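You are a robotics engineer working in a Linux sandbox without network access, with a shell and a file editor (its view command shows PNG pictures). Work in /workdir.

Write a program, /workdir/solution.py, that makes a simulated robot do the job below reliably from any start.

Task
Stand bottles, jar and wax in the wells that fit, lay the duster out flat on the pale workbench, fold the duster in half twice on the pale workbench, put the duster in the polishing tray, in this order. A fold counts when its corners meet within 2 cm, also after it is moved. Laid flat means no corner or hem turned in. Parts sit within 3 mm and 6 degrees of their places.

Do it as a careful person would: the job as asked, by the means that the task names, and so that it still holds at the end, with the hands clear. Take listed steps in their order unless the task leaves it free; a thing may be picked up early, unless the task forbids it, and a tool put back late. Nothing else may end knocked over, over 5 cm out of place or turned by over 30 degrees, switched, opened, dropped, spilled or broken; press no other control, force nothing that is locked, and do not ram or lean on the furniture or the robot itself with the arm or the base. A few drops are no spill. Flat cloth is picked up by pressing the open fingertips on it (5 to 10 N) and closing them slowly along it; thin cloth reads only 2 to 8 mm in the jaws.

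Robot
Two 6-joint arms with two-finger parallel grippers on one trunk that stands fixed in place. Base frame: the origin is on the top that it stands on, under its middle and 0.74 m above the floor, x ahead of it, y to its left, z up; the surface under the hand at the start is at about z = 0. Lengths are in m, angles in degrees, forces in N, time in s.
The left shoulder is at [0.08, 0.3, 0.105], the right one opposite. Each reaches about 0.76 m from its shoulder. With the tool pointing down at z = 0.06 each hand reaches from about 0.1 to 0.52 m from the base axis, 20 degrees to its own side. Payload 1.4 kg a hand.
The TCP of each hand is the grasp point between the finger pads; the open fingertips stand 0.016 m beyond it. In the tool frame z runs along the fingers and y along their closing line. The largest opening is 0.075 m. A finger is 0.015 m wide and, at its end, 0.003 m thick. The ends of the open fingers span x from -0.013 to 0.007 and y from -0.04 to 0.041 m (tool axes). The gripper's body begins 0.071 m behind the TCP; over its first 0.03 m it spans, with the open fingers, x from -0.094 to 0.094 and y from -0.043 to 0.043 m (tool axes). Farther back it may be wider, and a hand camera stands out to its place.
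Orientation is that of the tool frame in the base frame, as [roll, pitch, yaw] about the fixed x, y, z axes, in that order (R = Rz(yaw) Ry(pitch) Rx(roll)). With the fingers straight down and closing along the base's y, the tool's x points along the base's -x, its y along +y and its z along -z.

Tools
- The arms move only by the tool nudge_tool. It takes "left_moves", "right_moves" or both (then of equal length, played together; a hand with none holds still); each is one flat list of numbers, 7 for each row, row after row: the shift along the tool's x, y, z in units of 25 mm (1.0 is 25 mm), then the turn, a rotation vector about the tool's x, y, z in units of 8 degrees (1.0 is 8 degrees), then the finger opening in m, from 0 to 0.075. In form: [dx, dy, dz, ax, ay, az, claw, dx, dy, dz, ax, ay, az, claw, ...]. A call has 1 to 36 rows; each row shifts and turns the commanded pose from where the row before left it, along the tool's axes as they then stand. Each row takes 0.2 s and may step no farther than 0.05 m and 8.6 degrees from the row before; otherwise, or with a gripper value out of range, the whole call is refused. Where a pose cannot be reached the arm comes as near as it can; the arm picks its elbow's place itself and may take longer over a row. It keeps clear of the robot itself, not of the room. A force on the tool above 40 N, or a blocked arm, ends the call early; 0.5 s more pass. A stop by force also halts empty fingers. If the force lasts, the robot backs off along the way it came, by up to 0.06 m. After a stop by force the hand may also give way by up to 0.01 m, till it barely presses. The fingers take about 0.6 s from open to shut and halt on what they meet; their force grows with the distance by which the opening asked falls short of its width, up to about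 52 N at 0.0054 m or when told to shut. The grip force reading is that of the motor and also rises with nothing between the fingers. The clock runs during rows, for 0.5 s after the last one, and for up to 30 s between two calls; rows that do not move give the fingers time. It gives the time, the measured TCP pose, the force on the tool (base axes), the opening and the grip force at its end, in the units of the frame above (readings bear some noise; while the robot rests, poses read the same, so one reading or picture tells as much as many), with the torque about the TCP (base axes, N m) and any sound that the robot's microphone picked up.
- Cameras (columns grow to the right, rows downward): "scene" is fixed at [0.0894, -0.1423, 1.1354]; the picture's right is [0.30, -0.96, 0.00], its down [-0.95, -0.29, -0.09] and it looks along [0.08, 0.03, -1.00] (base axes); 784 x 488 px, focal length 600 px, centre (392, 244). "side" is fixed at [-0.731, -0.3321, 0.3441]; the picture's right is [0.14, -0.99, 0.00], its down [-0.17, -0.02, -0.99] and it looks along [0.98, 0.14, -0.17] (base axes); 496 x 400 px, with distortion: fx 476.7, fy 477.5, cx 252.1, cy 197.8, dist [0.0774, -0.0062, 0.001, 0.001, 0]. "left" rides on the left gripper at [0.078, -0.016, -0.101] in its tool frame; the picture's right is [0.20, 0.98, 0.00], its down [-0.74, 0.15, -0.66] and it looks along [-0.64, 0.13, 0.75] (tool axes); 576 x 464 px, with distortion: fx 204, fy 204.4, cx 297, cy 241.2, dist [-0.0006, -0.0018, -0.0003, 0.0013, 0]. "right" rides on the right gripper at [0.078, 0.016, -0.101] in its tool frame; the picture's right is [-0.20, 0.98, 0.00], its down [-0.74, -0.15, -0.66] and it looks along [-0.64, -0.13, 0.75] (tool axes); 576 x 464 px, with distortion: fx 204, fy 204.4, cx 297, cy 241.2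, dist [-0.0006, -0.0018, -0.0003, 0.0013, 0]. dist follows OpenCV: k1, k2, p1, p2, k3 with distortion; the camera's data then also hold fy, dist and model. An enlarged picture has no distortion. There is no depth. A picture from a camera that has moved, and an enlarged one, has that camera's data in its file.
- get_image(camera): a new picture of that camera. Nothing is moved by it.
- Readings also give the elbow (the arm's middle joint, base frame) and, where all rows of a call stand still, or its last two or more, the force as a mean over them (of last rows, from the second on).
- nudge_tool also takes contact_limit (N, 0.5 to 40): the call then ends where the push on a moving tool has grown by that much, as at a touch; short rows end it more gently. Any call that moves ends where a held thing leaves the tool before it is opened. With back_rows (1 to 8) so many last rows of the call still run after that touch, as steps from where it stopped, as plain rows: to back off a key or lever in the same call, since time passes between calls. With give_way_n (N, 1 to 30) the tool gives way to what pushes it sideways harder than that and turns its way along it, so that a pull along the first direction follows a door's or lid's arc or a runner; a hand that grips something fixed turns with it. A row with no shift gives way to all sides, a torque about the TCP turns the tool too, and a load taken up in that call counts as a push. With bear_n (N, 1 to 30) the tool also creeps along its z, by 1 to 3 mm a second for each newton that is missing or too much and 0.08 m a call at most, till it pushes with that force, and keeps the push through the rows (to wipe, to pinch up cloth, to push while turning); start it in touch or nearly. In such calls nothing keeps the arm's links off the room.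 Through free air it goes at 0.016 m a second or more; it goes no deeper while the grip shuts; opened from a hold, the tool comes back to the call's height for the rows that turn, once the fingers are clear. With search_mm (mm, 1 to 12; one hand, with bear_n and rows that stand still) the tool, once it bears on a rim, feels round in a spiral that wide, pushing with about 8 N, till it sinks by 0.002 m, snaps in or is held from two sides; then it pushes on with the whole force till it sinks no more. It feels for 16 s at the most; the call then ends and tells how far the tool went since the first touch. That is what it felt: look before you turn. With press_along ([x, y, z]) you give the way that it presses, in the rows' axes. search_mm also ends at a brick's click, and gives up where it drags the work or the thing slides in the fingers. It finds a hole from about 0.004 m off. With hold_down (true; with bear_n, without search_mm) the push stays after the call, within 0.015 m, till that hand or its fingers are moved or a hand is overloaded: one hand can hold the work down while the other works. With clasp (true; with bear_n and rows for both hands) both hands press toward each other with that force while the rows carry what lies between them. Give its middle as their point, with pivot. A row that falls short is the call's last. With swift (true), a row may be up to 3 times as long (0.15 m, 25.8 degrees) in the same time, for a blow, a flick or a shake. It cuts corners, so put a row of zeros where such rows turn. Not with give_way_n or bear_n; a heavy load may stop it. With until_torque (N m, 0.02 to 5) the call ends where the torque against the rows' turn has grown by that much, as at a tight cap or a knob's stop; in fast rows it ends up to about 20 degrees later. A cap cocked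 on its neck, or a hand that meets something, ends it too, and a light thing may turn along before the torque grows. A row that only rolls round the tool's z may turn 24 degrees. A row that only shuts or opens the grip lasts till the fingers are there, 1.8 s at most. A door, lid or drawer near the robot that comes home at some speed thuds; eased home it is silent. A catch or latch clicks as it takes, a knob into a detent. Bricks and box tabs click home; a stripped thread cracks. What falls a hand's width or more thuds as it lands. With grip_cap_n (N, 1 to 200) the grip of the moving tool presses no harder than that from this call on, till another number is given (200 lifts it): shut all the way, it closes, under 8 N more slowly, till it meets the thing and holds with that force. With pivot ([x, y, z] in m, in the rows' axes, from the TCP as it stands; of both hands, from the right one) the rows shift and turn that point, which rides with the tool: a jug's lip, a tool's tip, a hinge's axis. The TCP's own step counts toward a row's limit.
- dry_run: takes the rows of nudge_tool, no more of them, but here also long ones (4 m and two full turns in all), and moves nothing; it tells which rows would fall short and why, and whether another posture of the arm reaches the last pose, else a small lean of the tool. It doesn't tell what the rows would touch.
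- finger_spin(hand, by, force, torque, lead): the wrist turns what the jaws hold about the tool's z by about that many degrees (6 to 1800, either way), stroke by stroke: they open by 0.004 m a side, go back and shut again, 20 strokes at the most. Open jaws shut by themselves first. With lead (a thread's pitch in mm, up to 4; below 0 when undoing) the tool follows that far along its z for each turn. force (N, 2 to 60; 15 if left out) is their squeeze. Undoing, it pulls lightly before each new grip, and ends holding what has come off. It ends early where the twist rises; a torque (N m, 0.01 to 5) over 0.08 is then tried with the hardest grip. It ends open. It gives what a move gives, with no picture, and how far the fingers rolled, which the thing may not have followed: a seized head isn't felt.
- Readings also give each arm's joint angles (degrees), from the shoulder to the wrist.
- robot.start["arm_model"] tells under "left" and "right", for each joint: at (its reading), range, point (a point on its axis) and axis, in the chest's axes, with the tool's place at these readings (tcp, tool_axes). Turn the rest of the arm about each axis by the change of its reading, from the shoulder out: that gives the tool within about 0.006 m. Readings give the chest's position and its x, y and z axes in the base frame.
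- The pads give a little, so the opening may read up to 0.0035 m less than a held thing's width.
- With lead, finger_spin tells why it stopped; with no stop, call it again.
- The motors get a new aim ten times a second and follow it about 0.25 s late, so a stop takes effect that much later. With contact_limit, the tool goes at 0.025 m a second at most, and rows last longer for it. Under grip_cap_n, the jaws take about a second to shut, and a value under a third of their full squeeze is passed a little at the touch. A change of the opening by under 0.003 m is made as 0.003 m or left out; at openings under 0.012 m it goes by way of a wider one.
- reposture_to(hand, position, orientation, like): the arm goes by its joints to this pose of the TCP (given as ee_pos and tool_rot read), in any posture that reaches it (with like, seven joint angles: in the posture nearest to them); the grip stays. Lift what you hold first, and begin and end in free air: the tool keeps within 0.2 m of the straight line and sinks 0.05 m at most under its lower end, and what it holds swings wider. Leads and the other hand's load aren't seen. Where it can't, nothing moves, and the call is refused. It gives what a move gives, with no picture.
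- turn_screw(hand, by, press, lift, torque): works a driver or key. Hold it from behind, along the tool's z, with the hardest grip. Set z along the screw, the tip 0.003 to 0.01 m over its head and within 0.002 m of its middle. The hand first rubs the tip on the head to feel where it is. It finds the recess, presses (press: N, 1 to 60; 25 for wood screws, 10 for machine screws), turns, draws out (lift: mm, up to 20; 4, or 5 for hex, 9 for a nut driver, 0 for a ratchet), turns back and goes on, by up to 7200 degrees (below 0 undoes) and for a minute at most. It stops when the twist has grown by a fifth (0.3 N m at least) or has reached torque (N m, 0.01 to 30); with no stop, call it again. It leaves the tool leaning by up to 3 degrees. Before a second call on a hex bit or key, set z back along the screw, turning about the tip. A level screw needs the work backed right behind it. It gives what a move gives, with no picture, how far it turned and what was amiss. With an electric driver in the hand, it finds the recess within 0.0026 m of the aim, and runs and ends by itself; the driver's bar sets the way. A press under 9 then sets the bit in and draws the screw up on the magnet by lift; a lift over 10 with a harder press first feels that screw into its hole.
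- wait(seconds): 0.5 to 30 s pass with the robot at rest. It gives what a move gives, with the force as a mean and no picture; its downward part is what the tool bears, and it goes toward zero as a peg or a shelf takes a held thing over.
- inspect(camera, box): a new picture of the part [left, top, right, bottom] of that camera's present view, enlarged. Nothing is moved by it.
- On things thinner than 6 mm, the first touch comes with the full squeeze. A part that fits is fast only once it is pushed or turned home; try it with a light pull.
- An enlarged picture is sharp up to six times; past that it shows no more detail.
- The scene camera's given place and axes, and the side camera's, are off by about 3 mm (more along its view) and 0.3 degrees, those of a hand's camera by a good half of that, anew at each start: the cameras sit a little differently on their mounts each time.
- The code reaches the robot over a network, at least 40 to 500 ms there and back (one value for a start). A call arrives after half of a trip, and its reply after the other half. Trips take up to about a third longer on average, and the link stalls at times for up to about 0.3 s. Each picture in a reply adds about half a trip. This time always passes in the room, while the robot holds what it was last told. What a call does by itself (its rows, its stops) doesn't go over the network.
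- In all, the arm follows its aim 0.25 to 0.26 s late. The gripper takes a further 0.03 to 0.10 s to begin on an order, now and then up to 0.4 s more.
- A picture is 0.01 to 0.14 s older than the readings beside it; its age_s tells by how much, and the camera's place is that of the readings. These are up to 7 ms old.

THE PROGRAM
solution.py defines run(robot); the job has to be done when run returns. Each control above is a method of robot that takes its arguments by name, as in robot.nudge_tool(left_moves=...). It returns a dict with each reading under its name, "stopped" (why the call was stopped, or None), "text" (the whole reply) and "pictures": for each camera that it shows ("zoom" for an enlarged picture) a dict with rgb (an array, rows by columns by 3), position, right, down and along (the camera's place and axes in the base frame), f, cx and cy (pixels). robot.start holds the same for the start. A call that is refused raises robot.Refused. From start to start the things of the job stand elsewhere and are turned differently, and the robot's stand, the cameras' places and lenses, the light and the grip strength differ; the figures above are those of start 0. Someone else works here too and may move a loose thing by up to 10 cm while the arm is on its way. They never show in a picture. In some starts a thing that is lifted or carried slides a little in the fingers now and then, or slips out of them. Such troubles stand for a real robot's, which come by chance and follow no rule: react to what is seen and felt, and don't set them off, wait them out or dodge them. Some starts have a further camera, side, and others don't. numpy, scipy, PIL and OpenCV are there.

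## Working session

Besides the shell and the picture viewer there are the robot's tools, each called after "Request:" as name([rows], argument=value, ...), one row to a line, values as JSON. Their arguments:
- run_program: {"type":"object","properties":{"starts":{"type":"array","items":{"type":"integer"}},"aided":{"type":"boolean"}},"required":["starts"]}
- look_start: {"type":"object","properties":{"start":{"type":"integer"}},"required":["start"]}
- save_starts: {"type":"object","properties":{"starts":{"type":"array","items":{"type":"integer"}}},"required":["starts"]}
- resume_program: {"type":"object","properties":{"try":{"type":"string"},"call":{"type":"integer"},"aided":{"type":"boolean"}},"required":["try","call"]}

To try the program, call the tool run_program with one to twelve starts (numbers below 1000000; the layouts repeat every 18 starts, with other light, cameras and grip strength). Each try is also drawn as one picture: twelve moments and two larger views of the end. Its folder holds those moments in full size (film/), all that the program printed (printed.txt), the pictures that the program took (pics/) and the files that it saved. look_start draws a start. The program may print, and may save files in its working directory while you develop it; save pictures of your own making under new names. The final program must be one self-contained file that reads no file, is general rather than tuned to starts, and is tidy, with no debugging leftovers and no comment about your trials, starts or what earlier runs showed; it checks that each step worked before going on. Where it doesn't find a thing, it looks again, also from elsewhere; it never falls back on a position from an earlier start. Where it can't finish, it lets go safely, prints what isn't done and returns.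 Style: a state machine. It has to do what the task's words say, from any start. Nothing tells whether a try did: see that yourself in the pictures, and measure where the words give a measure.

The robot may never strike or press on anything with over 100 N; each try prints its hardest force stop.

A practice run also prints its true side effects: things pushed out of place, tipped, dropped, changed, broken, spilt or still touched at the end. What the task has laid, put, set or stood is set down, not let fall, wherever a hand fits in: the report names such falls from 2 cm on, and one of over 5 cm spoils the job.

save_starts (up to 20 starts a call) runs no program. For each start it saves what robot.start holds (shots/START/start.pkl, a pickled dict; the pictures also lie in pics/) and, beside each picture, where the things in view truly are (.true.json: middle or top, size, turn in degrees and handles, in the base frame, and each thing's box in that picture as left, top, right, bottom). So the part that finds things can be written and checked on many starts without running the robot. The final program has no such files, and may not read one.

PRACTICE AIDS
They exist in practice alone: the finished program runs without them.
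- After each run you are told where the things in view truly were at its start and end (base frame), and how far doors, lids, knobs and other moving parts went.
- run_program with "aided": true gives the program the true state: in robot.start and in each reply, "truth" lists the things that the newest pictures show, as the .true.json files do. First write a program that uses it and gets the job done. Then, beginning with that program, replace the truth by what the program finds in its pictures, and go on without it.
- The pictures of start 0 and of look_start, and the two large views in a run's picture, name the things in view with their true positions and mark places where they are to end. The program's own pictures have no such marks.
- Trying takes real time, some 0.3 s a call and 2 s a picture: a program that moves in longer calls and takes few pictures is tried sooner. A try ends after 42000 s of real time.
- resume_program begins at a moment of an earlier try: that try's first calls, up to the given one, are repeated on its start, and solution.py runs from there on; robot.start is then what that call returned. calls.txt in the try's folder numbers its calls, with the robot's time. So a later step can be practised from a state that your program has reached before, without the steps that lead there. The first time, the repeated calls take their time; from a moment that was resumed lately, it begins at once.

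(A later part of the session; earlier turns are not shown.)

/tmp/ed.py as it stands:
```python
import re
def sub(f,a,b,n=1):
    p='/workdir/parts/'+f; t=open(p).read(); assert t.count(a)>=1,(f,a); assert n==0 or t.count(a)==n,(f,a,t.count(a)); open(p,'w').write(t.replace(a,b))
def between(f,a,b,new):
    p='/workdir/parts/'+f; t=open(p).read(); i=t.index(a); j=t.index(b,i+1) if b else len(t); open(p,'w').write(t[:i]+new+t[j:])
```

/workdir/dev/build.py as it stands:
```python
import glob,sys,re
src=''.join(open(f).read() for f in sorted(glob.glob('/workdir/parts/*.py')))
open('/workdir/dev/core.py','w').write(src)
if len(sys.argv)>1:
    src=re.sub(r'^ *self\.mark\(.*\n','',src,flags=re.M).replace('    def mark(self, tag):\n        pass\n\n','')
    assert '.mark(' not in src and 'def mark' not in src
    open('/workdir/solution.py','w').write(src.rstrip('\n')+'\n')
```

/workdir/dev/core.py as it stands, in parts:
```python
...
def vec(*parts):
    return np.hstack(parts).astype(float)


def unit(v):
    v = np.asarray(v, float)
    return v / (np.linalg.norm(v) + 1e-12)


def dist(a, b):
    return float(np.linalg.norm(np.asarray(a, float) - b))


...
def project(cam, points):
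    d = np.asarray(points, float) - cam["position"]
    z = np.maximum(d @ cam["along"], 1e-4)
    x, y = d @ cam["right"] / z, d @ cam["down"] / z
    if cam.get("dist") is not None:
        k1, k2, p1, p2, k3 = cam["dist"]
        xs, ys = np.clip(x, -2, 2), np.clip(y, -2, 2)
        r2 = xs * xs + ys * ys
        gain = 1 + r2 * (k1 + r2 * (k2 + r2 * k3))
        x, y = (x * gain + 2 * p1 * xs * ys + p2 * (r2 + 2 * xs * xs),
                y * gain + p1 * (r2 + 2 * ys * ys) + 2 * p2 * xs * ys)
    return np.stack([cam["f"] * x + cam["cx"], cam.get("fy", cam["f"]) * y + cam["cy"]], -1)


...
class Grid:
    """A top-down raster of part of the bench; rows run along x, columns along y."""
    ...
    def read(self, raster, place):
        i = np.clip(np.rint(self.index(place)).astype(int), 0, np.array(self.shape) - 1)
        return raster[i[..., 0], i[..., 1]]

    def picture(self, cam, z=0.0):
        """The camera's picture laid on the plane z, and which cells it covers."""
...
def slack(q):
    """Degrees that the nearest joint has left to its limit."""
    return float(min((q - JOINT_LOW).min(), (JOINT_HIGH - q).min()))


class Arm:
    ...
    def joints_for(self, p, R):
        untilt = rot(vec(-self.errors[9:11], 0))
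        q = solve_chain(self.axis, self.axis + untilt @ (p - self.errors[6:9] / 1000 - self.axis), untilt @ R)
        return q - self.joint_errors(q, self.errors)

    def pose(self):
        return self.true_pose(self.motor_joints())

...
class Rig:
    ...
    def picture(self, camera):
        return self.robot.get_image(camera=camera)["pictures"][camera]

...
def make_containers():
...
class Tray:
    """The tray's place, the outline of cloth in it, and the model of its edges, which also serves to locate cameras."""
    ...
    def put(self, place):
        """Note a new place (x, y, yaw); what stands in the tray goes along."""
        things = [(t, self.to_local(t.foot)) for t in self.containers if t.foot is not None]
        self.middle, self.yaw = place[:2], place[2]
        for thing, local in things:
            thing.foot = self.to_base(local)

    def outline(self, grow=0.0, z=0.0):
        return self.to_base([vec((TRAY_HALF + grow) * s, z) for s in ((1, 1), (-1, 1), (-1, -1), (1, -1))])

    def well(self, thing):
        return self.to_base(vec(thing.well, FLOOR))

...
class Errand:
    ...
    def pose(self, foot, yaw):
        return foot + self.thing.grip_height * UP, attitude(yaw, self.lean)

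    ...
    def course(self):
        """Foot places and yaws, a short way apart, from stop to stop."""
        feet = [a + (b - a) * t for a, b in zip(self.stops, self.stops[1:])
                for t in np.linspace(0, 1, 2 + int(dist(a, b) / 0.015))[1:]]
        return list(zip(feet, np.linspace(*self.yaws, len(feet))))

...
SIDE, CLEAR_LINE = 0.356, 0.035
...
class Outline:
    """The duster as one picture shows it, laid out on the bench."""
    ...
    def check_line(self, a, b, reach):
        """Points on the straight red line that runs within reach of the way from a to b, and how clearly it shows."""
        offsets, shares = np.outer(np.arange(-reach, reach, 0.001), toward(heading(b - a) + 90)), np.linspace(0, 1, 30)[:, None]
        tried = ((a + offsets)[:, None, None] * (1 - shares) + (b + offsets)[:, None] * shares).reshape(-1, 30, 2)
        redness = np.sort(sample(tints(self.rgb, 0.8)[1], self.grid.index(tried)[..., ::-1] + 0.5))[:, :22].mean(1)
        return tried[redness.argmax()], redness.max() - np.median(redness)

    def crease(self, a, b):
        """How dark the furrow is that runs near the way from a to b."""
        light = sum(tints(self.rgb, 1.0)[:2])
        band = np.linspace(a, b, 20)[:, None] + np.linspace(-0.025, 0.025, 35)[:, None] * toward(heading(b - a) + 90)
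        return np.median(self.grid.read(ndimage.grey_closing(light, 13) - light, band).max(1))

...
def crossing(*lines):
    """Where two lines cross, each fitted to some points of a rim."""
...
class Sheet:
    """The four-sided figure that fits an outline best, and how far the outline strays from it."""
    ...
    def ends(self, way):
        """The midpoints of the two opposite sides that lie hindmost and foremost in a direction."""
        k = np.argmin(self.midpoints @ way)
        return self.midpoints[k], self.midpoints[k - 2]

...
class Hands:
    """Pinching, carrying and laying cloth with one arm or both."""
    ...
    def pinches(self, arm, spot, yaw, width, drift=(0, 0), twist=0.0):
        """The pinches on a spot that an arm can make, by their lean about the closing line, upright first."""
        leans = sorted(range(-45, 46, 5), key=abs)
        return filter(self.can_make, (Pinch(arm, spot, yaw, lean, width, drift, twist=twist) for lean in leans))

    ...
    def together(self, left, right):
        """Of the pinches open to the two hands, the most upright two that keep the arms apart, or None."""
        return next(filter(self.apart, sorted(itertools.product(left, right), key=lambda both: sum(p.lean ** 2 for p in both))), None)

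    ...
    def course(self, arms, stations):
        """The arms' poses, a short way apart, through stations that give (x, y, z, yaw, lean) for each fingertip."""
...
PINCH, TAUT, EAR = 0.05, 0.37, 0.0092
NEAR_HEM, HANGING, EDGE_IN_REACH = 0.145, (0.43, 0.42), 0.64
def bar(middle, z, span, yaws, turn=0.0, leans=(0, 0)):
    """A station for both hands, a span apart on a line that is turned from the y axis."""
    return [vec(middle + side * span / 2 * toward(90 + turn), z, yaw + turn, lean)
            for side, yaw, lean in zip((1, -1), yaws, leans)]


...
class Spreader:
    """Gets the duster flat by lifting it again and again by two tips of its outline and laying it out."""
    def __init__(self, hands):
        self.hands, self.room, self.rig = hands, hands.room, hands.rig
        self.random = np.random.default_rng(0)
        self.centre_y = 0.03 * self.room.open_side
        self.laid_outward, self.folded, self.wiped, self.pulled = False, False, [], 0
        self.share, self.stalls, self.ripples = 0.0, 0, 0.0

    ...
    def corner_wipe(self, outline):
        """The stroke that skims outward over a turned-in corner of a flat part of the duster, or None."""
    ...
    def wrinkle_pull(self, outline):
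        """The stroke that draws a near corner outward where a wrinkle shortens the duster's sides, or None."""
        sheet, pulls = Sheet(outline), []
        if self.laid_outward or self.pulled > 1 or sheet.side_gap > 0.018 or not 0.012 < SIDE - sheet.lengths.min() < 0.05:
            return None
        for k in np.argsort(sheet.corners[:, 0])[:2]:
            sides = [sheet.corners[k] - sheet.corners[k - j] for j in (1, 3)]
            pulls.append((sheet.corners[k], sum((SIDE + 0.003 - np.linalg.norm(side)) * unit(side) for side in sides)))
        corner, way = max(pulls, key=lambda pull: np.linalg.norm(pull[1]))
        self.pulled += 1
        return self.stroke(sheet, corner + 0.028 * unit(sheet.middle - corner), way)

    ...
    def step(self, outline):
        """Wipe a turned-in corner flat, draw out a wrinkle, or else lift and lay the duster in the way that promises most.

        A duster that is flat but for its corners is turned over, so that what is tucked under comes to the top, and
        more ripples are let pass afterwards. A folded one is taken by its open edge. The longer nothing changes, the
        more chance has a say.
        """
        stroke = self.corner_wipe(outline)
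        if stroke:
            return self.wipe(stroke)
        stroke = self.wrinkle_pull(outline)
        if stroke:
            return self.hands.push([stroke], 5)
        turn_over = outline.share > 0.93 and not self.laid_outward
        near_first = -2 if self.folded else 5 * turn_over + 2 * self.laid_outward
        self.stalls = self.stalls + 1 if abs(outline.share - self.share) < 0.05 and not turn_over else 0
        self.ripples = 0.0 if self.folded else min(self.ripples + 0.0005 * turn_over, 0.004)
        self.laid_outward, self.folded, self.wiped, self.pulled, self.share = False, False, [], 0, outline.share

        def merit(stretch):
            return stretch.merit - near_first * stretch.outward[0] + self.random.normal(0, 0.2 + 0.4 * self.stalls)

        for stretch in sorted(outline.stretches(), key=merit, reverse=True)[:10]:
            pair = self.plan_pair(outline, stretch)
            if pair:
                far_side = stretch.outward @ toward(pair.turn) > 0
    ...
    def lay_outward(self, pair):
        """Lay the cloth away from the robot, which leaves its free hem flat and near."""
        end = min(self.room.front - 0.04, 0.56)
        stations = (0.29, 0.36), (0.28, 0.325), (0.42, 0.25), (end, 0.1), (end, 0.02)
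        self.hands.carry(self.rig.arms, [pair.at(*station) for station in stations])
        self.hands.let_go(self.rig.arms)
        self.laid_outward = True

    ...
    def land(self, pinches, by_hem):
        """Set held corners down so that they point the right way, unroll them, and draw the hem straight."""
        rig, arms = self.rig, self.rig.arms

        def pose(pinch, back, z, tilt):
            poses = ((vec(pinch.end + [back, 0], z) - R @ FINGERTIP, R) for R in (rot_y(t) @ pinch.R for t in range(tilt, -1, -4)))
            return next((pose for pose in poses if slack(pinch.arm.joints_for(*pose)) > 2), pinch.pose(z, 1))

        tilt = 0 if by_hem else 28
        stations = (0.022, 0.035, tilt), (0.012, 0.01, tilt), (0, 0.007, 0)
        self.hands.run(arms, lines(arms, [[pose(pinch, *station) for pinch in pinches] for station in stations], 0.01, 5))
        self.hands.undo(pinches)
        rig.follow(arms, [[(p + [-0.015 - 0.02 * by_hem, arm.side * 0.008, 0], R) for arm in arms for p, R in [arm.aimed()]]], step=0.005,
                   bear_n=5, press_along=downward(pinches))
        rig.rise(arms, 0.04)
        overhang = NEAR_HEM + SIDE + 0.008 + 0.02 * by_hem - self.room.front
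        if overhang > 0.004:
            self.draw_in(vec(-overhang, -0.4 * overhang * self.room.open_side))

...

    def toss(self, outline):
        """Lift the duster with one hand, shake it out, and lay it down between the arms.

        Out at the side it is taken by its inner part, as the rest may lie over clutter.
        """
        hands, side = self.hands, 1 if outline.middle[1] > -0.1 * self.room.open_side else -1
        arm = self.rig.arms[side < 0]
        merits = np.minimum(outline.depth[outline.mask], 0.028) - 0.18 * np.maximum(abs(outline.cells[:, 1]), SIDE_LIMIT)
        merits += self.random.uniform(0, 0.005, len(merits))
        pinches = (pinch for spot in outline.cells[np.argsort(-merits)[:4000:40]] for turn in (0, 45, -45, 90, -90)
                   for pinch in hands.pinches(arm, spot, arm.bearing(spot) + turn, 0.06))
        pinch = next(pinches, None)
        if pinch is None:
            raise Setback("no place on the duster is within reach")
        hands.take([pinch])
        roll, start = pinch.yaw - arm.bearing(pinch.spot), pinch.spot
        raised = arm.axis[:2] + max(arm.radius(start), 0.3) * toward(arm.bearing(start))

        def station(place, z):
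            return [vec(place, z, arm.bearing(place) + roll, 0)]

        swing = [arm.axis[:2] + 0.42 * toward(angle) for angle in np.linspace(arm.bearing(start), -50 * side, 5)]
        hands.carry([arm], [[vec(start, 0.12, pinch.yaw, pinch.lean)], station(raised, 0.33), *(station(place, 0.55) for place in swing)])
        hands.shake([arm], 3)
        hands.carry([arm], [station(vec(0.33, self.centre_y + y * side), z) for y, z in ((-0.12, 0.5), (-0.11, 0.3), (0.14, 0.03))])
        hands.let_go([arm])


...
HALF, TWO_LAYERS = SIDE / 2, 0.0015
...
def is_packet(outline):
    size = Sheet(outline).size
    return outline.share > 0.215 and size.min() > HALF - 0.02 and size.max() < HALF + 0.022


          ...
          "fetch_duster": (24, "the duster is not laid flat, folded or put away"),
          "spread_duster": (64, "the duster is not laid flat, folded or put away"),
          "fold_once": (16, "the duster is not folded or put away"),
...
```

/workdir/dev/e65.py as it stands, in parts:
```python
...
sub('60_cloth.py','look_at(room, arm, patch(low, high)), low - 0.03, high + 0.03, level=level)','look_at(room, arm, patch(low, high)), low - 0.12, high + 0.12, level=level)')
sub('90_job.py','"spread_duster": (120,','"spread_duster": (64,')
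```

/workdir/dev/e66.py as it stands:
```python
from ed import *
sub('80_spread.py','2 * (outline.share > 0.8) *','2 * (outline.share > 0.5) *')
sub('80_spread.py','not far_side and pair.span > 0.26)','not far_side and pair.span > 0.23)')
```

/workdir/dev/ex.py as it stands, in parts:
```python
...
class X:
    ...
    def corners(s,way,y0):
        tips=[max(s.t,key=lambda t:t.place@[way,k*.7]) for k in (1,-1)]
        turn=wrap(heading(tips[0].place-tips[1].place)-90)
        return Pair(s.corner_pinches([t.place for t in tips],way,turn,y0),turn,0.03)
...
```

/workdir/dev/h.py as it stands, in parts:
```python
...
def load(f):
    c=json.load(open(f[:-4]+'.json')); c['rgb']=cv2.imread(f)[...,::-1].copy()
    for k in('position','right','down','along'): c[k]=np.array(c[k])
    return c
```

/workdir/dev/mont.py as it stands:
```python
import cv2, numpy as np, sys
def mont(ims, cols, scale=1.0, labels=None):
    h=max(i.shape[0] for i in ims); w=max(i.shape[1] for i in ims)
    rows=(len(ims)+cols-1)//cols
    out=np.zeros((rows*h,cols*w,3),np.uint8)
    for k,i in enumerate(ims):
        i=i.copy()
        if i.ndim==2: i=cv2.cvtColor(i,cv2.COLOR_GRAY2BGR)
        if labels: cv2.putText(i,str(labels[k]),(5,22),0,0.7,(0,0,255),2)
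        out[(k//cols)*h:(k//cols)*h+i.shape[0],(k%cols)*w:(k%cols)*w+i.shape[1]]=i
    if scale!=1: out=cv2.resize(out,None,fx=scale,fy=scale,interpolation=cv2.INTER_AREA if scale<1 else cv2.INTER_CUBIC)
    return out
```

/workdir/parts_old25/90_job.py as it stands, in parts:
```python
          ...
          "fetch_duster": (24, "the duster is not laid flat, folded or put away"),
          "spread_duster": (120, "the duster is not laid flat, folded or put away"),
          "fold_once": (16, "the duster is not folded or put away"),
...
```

View /workdir/view/u95.png

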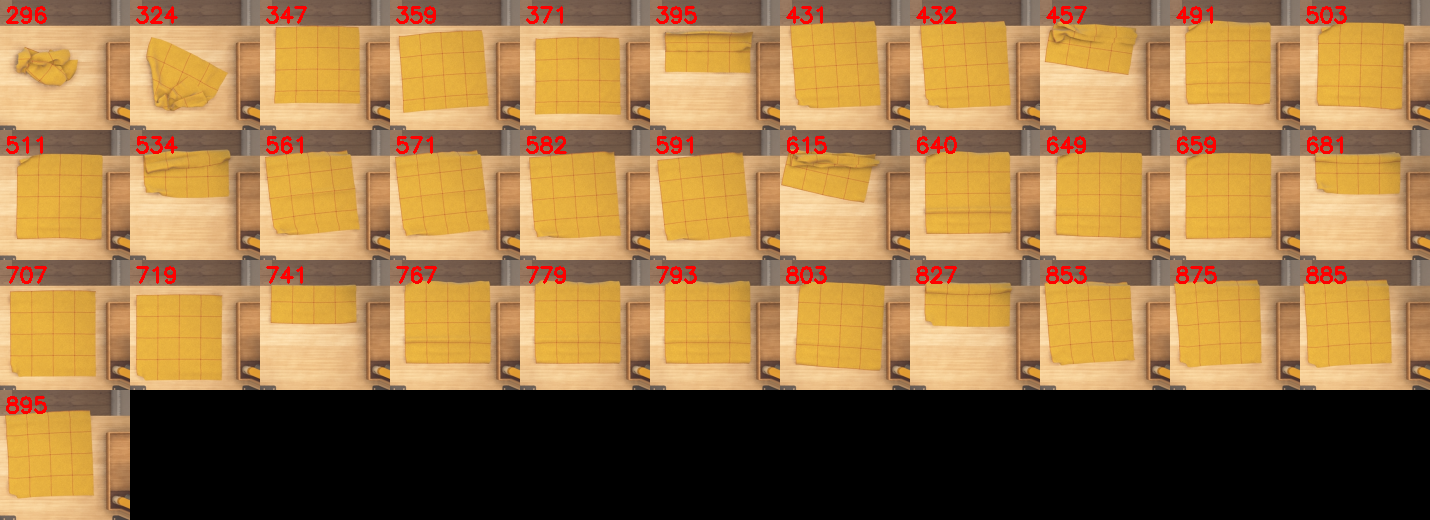

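View /workdir/view/u90.png

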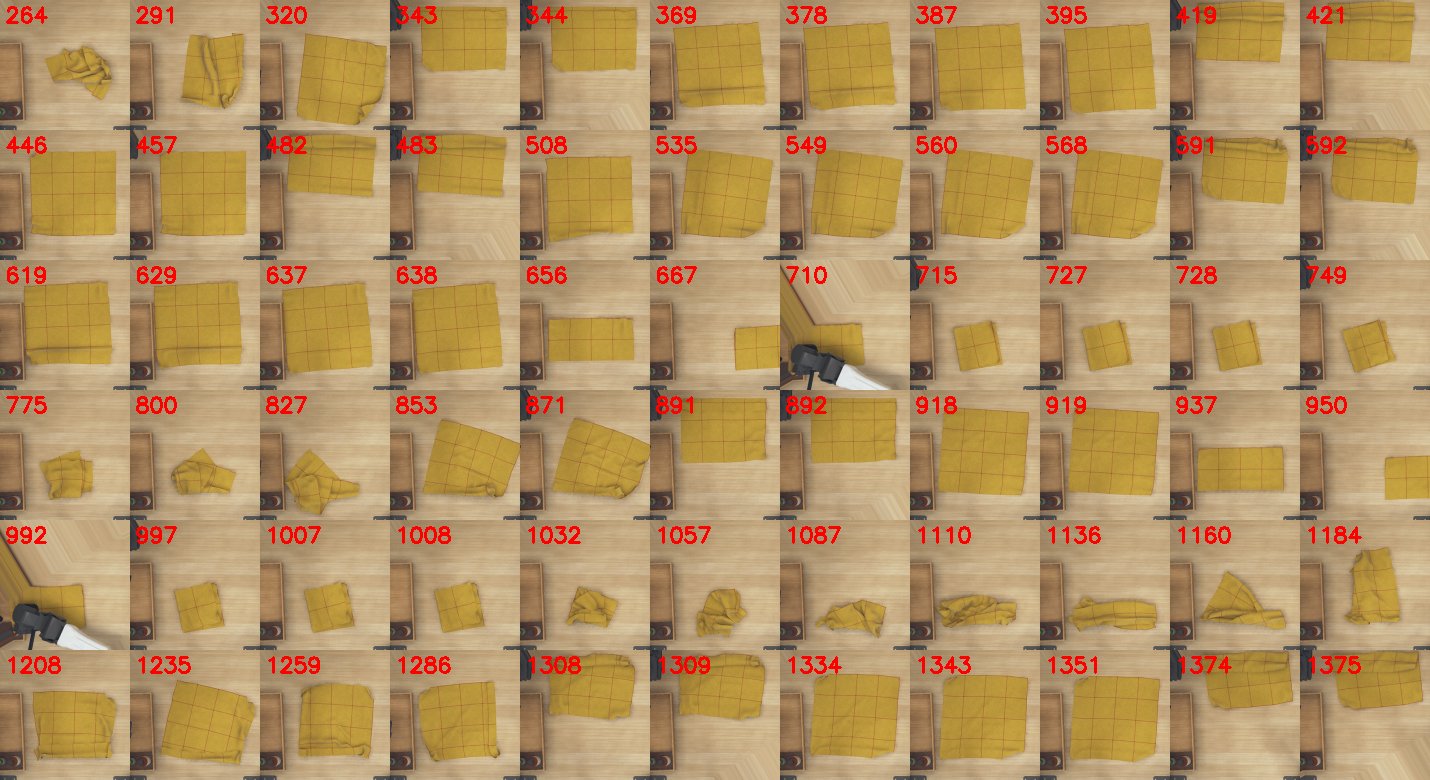

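View /workdir/view/u100.png

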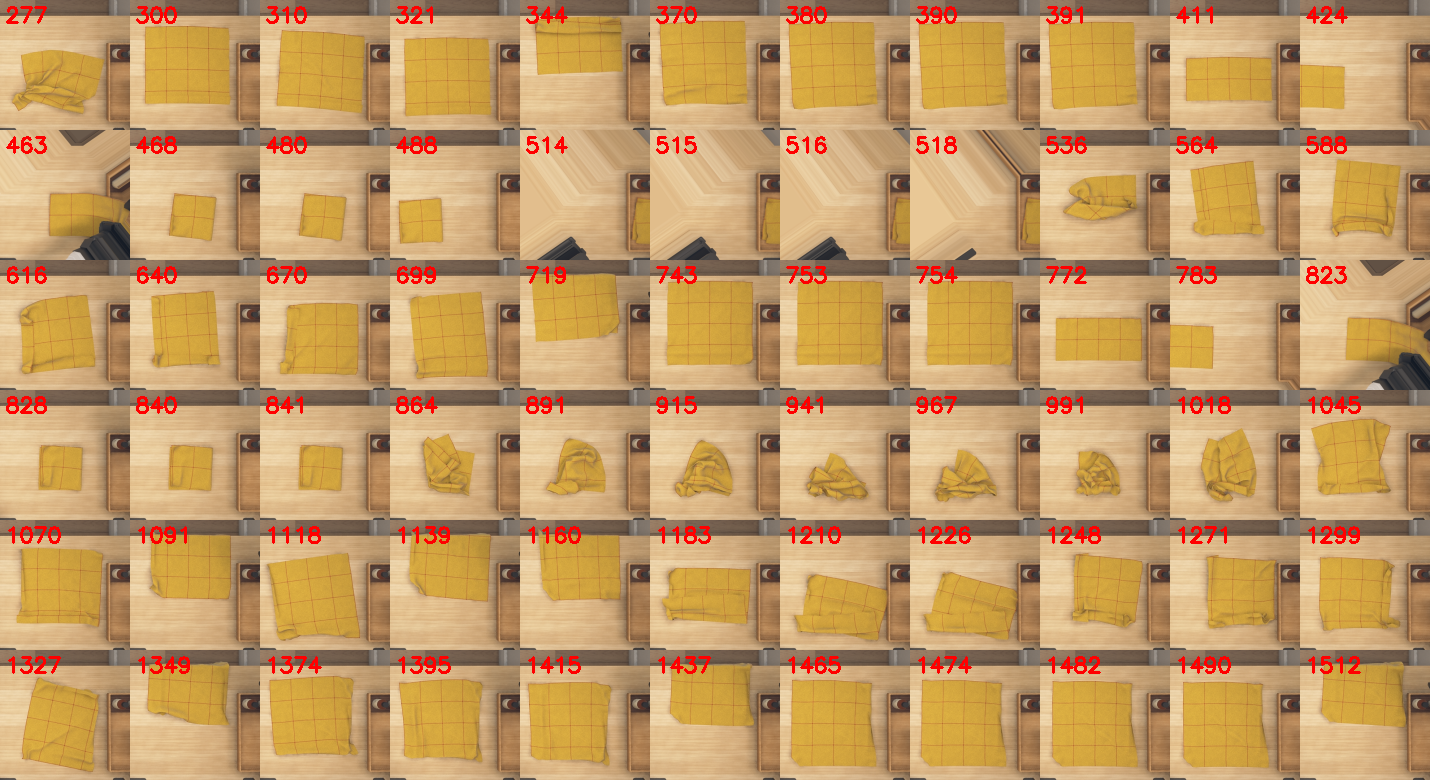

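```bash
cd /workdir && cat > dev/t81.py <<'E'
from h import *
from core import *
from mont import mont
ims=[];labs=[]
for s,n,side,lv in((90,727,-1,.003),(90,1007,-1,.003),(100,488,1,.003),(100,515,1,.01),(100,516,1,.01),(100,840,1,.003)):
    cam=load(f'/workdir/runs/154_start{s}/pics/{n}_zoom.png'); g=Grid((0.07,-0.5),(0.62,0.42),0.0015)
    o=Outline(cam,g,np.ones(g.shape,bool),np.zeros(cam['rgb'].shape[:2],np.uint8),lv); S=Sheet(o)
    k=np.argmax(S.corners@(1,side)); c=S.corners[k]; hems=[];cl=[]
    for u,v in itertools.permutations([unit(S.corners[k-j]-c) for j in(1,3)]):
        line,q=o.check_line(c+HALF/2*u+0.028*v,c+HALF/2*u+0.11*v,0.026); cl.append(round(float(q),3)); hems.append(line-(HALF/2-0.001)*u)
    bend=S.corners[np.argmax(S.corners@(1,-side))]-S.middle
    print(s,n,is_packet(o),np.rint(1000*S.size),cl,'off %.0f stray %.1f crease %.3f'%(1000*dist(crossing(*hems),c),1000*S.stray,o.crease(S.middle+0.7*bend,S.middle+0.1*bend)))
    ims.append(Grid(o.middle-0.13,o.middle+0.13,0.001).picture(cam,lv)[0][::-1,::-1,::-1][:260,:260].copy()); labs.append(f'{s}:{n}')
cv2.imwrite('/workdir/view/m.png',mont(ims,6,1,labs))
job=pickle.load(open('/workdir/runs/152_start85/ck0347.pkl','rb'))[0]
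for back in(0,0.03,0.05,0.07,0.1):
  r=[]
  for yaws,dz in(((-90,90),0.024),((-90,90),0),((-45,45),0),((0,0),0),((-90,0),0),((45,-45),0)):
    for span in(0.29,0.34):
      try: job.hands.course(job.rig.arms,[bar(vec(x,0.03),z+dz*(z>0.2),span,yaws) for x,z in(HANGING,(0.29-back,0.36),(0.28-back,0.325),(0.42-back,0.25),(0.5-back,0.1),(0.5-back,0.02))]); r.append(1)
      except Setback: r.append(0)
  print(back,r)
E
dev/py dev/t81.py
```

```text
90 727 True [188. 181.] [0.091, 0.093] off 19 stray 14.5 crease 0.054
90 1007 True [191. 179.] [0.088, 0.09] off 16 stray 9.7 crease 0.039
100 488 True [181. 179.] [0.092, 0.083] off 5 stray 3.6 crease 0.026
100 515 True [181. 189.] [0.09, 0.089] off 18 stray 16.9 crease 0.025
100 516 True [181. 189.] [0.093, 0.089] off 16 stray 16.7 crease 0.027
100 840 True [179. 187.] [0.085, 0.088] off 14 stray 8.8 crease 0.030
0 [1, 1, 1, 1, 1, 1, 1, 1, 1, 1, 1, 1]
0.03 [0, 0, 0, 0, 1, 1, 1, 1, 1, 1, 1, 1]
0.05 [0, 0, 0, 0, 1, 0, 1, 1, 1, 1, 1, 0]
0.07 [0, 0, 0, 0, 0, 0, 1, 1, 1, 1, 0, 0]
0.1 [0, 0, 0, 0, 0, 0, 0, 0, 0, 0, 0, 0]
```

View /workdir/view/m.png

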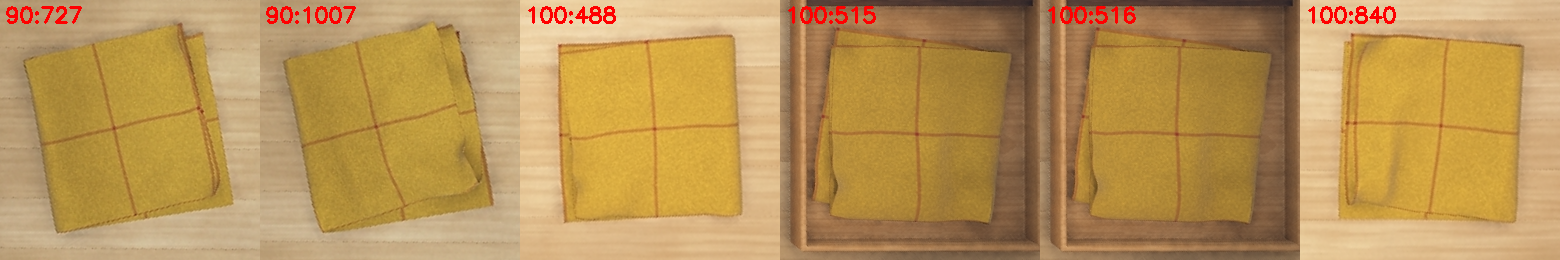

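```bash
cd /workdir/dev && cat > e67.py <<'E'
from ed import *
between('80_spread.py','''        overhang = NEAR_HEM + SIDE + 0.008 + 0.02 * by_hem''','''    def toss(self, outline):''','''        hem = NEAR_HEM + 0.03 * by_hem
        overhang = hem + SIDE + 0.008 - self.room.front
        if overhang > 0.004:
            self.draw_in(vec(hem, self.centre_y), vec(-overhang, -0.4 * overhang * self.room.open_side))

    def draw_in(self, hem, way):
        """Slide the flat cloth with both hands behind the middle of its near hem; tells whether they could reach."""
        both = self.hands.together(*(
            [pinch for yaw in (0, -45, -90) for pinch in self.hands.pinches(
                arm, hem + [0.05, arm.side * 0.12], arm.side * yaw, 0.04, way)] for arm in self.rig.arms))
        if both:
            self.hands.push(both, 5)
        return bool(both)

    def draw_into_view(self, outline):
        """Slide an open duster inward if its far part is out of sight or over the bench's edge; tells whether it did."""
        near, far, side = outline.rim[:, 0].min(), outline.rim[:, 0].max(), self.room.open_side
        unseen = outline.rim[~outline.in_view & (outline.rim[:, 0] > outline.middle[0])] - outline.middle
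        if self.laid_outward or self.drawn > 1 or outline.share < 0.9 or not len(unseen) and far < self.room.front + 0.005:
            return False
        aside = 0.045 if len(unseen) and side * unseen[:, 1].mean() < 0 else 0.0
        way = vec(np.clip(NEAR_HEM - 0.02 - near, -0.055, 0), side * aside)
        if np.linalg.norm(way) < 0.015:
            return False
        self.drawn += 1
        return self.draw_in(Sheet(outline).ends(vec(1, 0))[0], way)

''')
sub('80_spread.py','''        stroke = self.corner_wipe(outline)
''','''        if self.draw_into_view(outline):
            return None
        stroke = self.corner_wipe(outline)
''')
sub('80_spread.py','self.laid_outward, self.folded, self.wiped, self.pulled = False, False, [], 0','self.laid_outward, self.folded = False, False\n        self.wiped, self.pulled, self.drawn = [], 0, 0')
sub('80_spread.py','self.laid_outward, self.folded, self.wiped, self.pulled, self.share = False, False, [], 0, outline.share','self.laid_outward, self.folded, self.share = False, False, outline.share\n        self.wiped, self.pulled, self.drawn = [], 0, 0')
sub('80_spread.py','SIDE - sheet.lengths.min() < 0.05:','SIDE - sheet.lengths.min() < 0.038:')
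sub('80_spread.py','''        """Lay the cloth away from the robot, which leaves its free hem flat and near."""
        end = min(self.room.front - 0.04, 0.56)
        stations = (0.29, 0.36), (0.28, 0.325), (0.42, 0.25), (end, 0.1), (end, 0.02)''','''        """Lay the cloth away from the robot, short of the bench's edge, which leaves its free hem flat and near."""
        end = min(self.room.front - 0.05, 0.56)
        stations = (0.29, 0.36), (0.28, 0.325), (np.clip(end - 0.085, 0.37, 0.42), 0.25), (end, 0.1), (end, 0.02)''')
sub('90_job.py','"spread_duster": (64,','"spread_duster": (120,')
E
python3 e67.py; cd ..; grep -n "def toss" -B3 parts/80_spread.py; python3 dev/build.py && cat > dev/t82.py <<'E'
from h import *
from core import *
def push(H,P,f):
    for p in P:
        steps=np.linspace(0,1,9); assert min(slack(p.arm.joints_for(*p.pose(0.005,s))) for s in steps)>0
    print('push',[(p.arm.name[0],np.rint(1000*p.spot).tolist(),np.rint(1000*p.drift[:2]).tolist(),int(p.yaw),p.lean) for p in P],end=' '); H.last=P
Hands.push=push; Spreader.wipe=lambda s,p:print('wipe',end=' '); Hands.take=lambda H,P:print('take',end=' '); Spreader.hang=lambda s,p:None
Hands.carry=lambda H,a,st,*k:H.course(a,st); Hands.let_go=lambda *a:print('outward ok',end=' '); Spreader.lay_inward=lambda *a:print('inward',end=' '); Spreader.toss=lambda *a:print('toss',end=' ')
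for s,n,front in((99,359,.558),(99,465,.558),(99,636,.558),(99,757,.558),(99,995,.558),(95,431,.503),(95,640,.503),(95,719,.503),(95,719,.453),(100,370,.558),(100,1490,.558)):
    job=pickle.load(open('/workdir/runs/152_start85/ck0347.pkl','rb'))[0]; job.room.front=front; sp=Spreader(job.hands); job.hands.last=None
    if n==719: sp.corner_wipe=lambda o:None
    cam=load(f'/workdir/runs/154_start{s}/pics/{n}_zoom.png'); g=Grid((0.07,-0.2),(min(front,0.56)+0.03,0.4),0.0015)
    o=Outline(cam,g,np.ones(g.shape,bool),np.zeros(cam['rgb'].shape[:2],np.uint8)); print(s,n,end=' '); sp.step(o)
    P=job.hands.last
    if s==99 and P and len(P)==2: print('corners then in view',o.grid.read(o.clear,Sheet(o).corners+P[0].drift[:2]),end='')
    print()
for front in(.453,.503):
    for hem in(.145,.175):
        ov=hem+SIDE+0.008-front; print(front,hem,end=' '); print(sp.draw_in(vec(hem,.03),vec(-ov,-0.4*ov)))
E
dev/py dev/t82.py
```

```text
247-        self.drawn += 1
248-        return self.draw_in(Sheet(outline).ends(vec(1, 0))[0], way)
249-
250:    def toss(self, outline):
99 359 push [('l', [236.0, 142.0], [-55.0, 45.0], 0, 0), ('r', [236.0, -98.0], [-55.0, 45.0], 0, 0)] corners then in view [ True  True  True  True]
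99 465 push [('l', [242.0, 134.0], [-55.0, 45.0], 0, 0), ('r', [242.0, -106.0], [-55.0, 45.0], 0, 0)] corners then in view [ True  True  True  True]
99 636 push [('l', [206.0, 118.0], [-22.0, 45.0], 0, -5), ('r', [206.0, -122.0], [-22.0, 45.0], 0, 5)] corners then in view [ True  True  True  True]
99 757 push [('l', [241.0, 144.0], [-55.0, 45.0], 0, 0), ('r', [241.0, -96.0], [-55.0, 45.0], 0, 0)] corners then in view [ True  True  True  True]
99 995 take outward ok 
95 431 push [('l', [225.0, 145.0], [-46.0, 45.0], 0, 0), ('r', [225.0, -95.0], [-46.0, 45.0], 0, 0)] 
95 640 push [('l', [241.0, 147.0], [-55.0, 45.0], 0, 0), ('r', [241.0, -93.0], [-55.0, 45.0], 0, 0)] 
95 719 take outward ok 
95 719 take outward ok 
100 370 push [('l', [209.0, 191.0], [-25.0, 13.0], 8, 0)] 
100 1490 wipe 
0.453 0.145 push [('l', [195.0, 150.0], [-56.0, -22.0], 0, 0), ('r', [195.0, -90.0], [-56.0, -22.0], 0, 0)] True
0.453 0.175 push [('l', [225.0, 150.0], [-86.0, -34.0], 0, 0), ('r', [225.0, -90.0], [-86.0, -34.0], 0, 0)] True
0.503 0.145 push [('l', [195.0, 150.0], [-6.0, -2.0], 0, 0), ('r', [195.0, -90.0], [-6.0, -2.0], 0, 0)] True
0.503 0.175 push [('l', [225.0, 150.0], [-36.0, -14.0], 0, 0), ('r', [225.0, -90.0], [-36.0, -14.0], 0, 0)] True
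```

```bash
cd /workdir && python3 dev/build.py x && cp -r parts parts_old27 && diff dev/solution_v26.py solution.py | grep -c '^[<>]'; cat > dev/t83.py <<'E'
from h import *
from core import *
from mont import mont
job=pickle.load(open('/workdir/runs/152_start85/ck0347.pkl','rb'))[0]; H=job.hands; arms=job.rig.arms
for cy in(0.06,0.11):
    spots=[vec(0.30,cy+s*0.163) for s in(1,-1)]
    P=H.together(*(H.pinches(a,p,-90*a.side,PINCH) for a,p in zip(arms,spots)))
    try: H.course(arms,[[vec(p.spot,0.01,p.yaw,p.lean) for p in P],bar(vec(0.3,cy),0.19,0.33,(-90,90)),bar(vec(0.598,0.025),0.2,0.33,(-90,90))]); print(cy,'fold reachable',[p.lean for p in P])
    except Exception as e: print(cy,repr(e))
E={91:([.236,-.005,-165],[[.347,-.097],[.237,-.125],[.18,-.141],[.295,-.11]],[[.333,-.035,.012],[.327,-.04,.008],[.325,-.037,.007],[.329,-.028,.019]]),
92:([.347,.064,160],[[.388,-.076],[.279,-.037],[.223,-.017],[.336,-.057]],[[.311,.202,.008],[.312,.202,.007],[.312,.203,.016],[.307,.203,.013]]),
93:([.309,.009,22],[[.186,.085],[.293,.128],[.347,.15],[.237,.105]],[[.439,-.08,.007],[.438,-.08,.008],[.436,-.076,.009],[.435,-.07,.01]]),
94:([.38,.022,-173],[[.48,-.083],[.366,-.098],[.308,-.106],[.426,-.09]],[[.467,-.029,.01],[.472,-.024,.011],[.471,-.017,.007],[.471,-.018,.008]]),
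96:([.368,-.112,79],[[.237,-.173],[.259,-.06],[.271,-.002],[.248,-.119]],[[.506,-.06,.01],[.51,-.057,.012],[.509,-.058,.016],[.504,-.063,.007]]),
97:([.372,-.025,-93],[[.494,.055],[.487,-.06],[.484,-.119],[.491,0]],[[.435,.061,.008],[.432,.067,.007],[.427,.062,.016],[.435,.061,.007]]),
98:([.321,.097,-116],[[.464,.121],[.412,.018],[.386,-.035],[.439,.072]],[[.414,.137,.007],[.408,.141,.01],[.414,.137,.009],[.417,.139,.008]]),
101:([.278,.067,-107],[[.415,.113],[.38,.002],[.363,-.054],[.397,.061]],[[.351,.121,.008],[.351,.119,.008],[.352,.12,.007],[.343,.122,.015]])}
ims=[];labs=[]; num=lambda f:int(os.path.basename(f).split('_')[0])
for s,(t,c,C) in E.items():
    T=Tray(make_containers()); T.put(vec(t))
    print(s,'wells',[round(1000*dist(T.well(k)[:2],p),1) for k,p in zip(T.containers,c)],'corner gap %.0f'%max(1000*dist(a,b) for a,b in itertools.combinations(np.array(C),2)))
    for f in sorted(glob.glob(f'/workdir/runs/154_start{s}/pics/*_zoom.png'),key=num)[::-1]:
        cam=load(f)
        if cam['position'][2]<0.8: continue
        g=Grid((0.07,-0.3),(0.6,0.42),0.0015)
        try: o=Outline(cam,g,np.ones(g.shape,bool),np.zeros(cam['rgb'].shape[:2],np.uint8))
        except Setback: continue
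        if 0.92<o.share<1.02 and o.in_view.all(): ims.append(Grid(o.middle-0.21,o.middle+0.21,0.0015).picture(cam,0.003)[0][::-1,::-1,::-1][:280,:280].copy()); labs.append(f'{s}:{num(f)}'); break
cv2.imwrite('/workdir/view/m.png',mont(ims,4,1,labs))
E
dev/py dev/t83.py
```

```text
43
0.06 fold reachable [0, 0]
0.11 fold reachable [0, 0]
91 wells [2.3, 0.2, 0.9, 0.7] corner gap 16
92 wells [2.1, 2.3, 2.5, 1.8] corner gap 9
93 wells [0.8, 0.4, 1.1, 0.8] corner gap 11
94 wells [1.5, 2.0, 3.0, 2.2] corner gap 13
96 wells [1.0, 1.0, 0.5, 0.5] corner gap 11
97 wells [2.1, 1.3, 1.3, 1.9] corner gap 12
98 wells [2.1, 1.2, 1.2, 1.3] corner gap 9
101 wells [1.8, 2.4, 2.0, 1.0] corner gap 12
```

View /workdir/view/m.png

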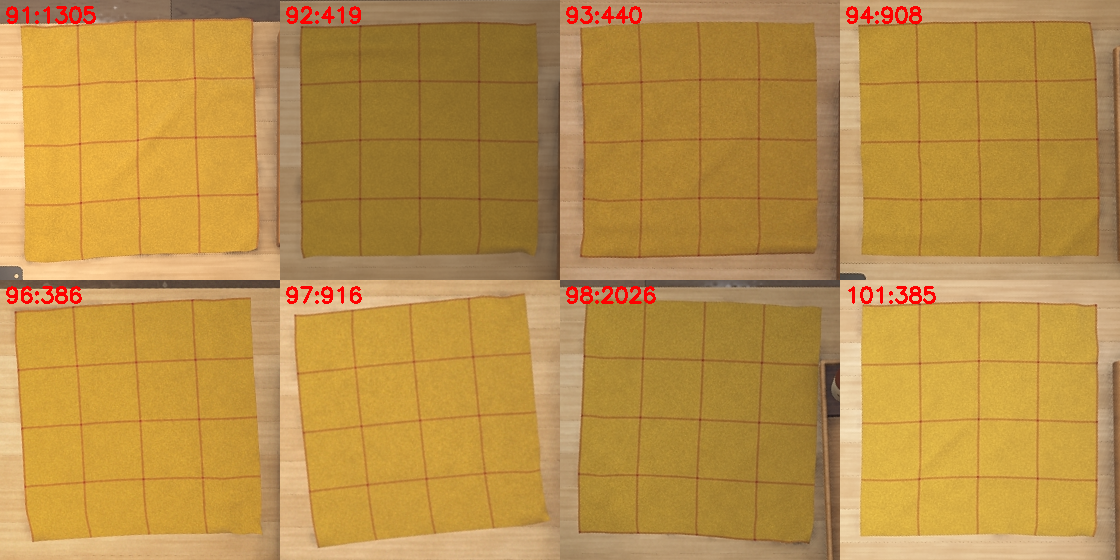

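```bash
cd /workdir && diff dev/solution_v26.py solution.py; mkdir -p /tmp/chk && cp solution.py /tmp/chk/ && cd /tmp/chk && python3 -c "
import ast,builtins,pickle,types,solution
src=open('solution.py').read(); t=ast.parse(src)
names={n.id for n in ast.walk(t) if isinstance(n,ast.Name) and isinstance(n.ctx,ast.Load)}
defs={n.id for n in ast.walk(t) if isinstance(n,ast.Name) and isinstance(n.ctx,ast.Store)}|{n.name for n in ast.walk(t) if isinstance(n,(ast.FunctionDef,ast.ClassDef,ast.ExceptHandler))}|{n.arg for n in ast.walk(t) if isinstance(n,ast.arg)}|{(a.asname or a.name) for n in ast.walk(t) if isinstance(n,(ast.Import,ast.ImportFrom)) for a in n.names}
print('undefined',names-defs-set(dir(builtins)), callable(solution.run))
"; grep -n "mark\|open(\|workdir" solution.py
```

```text
1784c1784,1785
<         self.laid_outward, self.folded, self.wiped, self.pulled = False, False, [], 0
---
>         self.laid_outward, self.folded = False, False
>         self.wiped, self.pulled, self.drawn = [], 0, 0
1854c1855
<         if self.laid_outward or self.pulled > 1 or sheet.side_gap > 0.018 or not 0.012 < SIDE - sheet.lengths.min() < 0.05:
---
>         if self.laid_outward or self.pulled > 1 or sheet.side_gap > 0.018 or not 0.012 < SIDE - sheet.lengths.min() < 0.038:
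1883a1885,1886
>         if self.draw_into_view(outline):
>             return None
1894c1897,1898
<         self.laid_outward, self.folded, self.wiped, self.pulled, self.share = False, False, [], 0, outline.share
---
>         self.laid_outward, self.folded, self.share = False, False, outline.share
>         self.wiped, self.pulled, self.drawn = [], 0, 0
1924,1926c1928,1930
<         """Lay the cloth away from the robot, which leaves its free hem flat and near."""
<         end = min(self.room.front - 0.04, 0.56)
<         stations = (0.29, 0.36), (0.28, 0.325), (0.42, 0.25), (end, 0.1), (end, 0.02)
---
>         """Lay the cloth away from the robot, short of the bench's edge, which leaves its free hem flat and near."""
>         end = min(self.room.front - 0.05, 0.56)
>         stations = (0.29, 0.36), (0.28, 0.325), (np.clip(end - 0.085, 0.37, 0.42), 0.25), (end, 0.1), (end, 0.02)
1966c1970,1971
<         overhang = NEAR_HEM + SIDE + 0.008 + 0.02 * by_hem - self.room.front
---
>         hem = NEAR_HEM + 0.03 * by_hem
>         overhang = hem + SIDE + 0.008 - self.room.front
1968c1973
<             self.draw_in(vec(-overhang, -0.4 * overhang * self.room.open_side))
---
>             self.draw_in(vec(hem, self.centre_y), vec(-overhang, -0.4 * overhang * self.room.open_side))
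1970,1971c1975,1976
<     def draw_in(self, way):
<         """Slide the flat cloth toward the robot, where the bench is too short for it."""
---
>     def draw_in(self, hem, way):
>         """Slide the flat cloth with both hands behind the middle of its near hem; tells whether they could reach."""
1974c1979
<                 arm, vec(NEAR_HEM + 0.05, self.centre_y + arm.side * 0.12), arm.side * yaw, 0.04, way)] for arm in self.rig.arms))
---
>                 arm, hem + [0.05, arm.side * 0.12], arm.side * yaw, 0.04, way)] for arm in self.rig.arms))
1976a1982,1995
>         return bool(both)
> 
>     def draw_into_view(self, outline):
>         """Slide an open duster inward if its far part is out of sight or over the bench's edge; tells whether it did."""
>         near, far, side = outline.rim[:, 0].min(), outline.rim[:, 0].max(), self.room.open_side
>         unseen = outline.rim[~outline.in_view & (outline.rim[:, 0] > outline.middle[0])] - outline.middle
>         if self.laid_outward or self.drawn > 1 or outline.share < 0.9 or not len(unseen) and far < self.room.front + 0.005:
>             return False
>         aside = 0.045 if len(unseen) and side * unseen[:, 1].mean() < 0 else 0.0
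>         way = vec(np.clip(NEAR_HEM - 0.02 - near, -0.055, 0), side * aside)
>         if np.linalg.norm(way) < 0.015:
>             return False
>         self.drawn += 1
>         return self.draw_in(Sheet(outline).ends(vec(1, 0))[0], way)
2616c2635
<           "spread_duster": (64, "the duster is not laid flat, folded or put away"),
---
>           "spread_duster": (120, "the duster is not laid flat, folded or put away"),
undefined set() True
```

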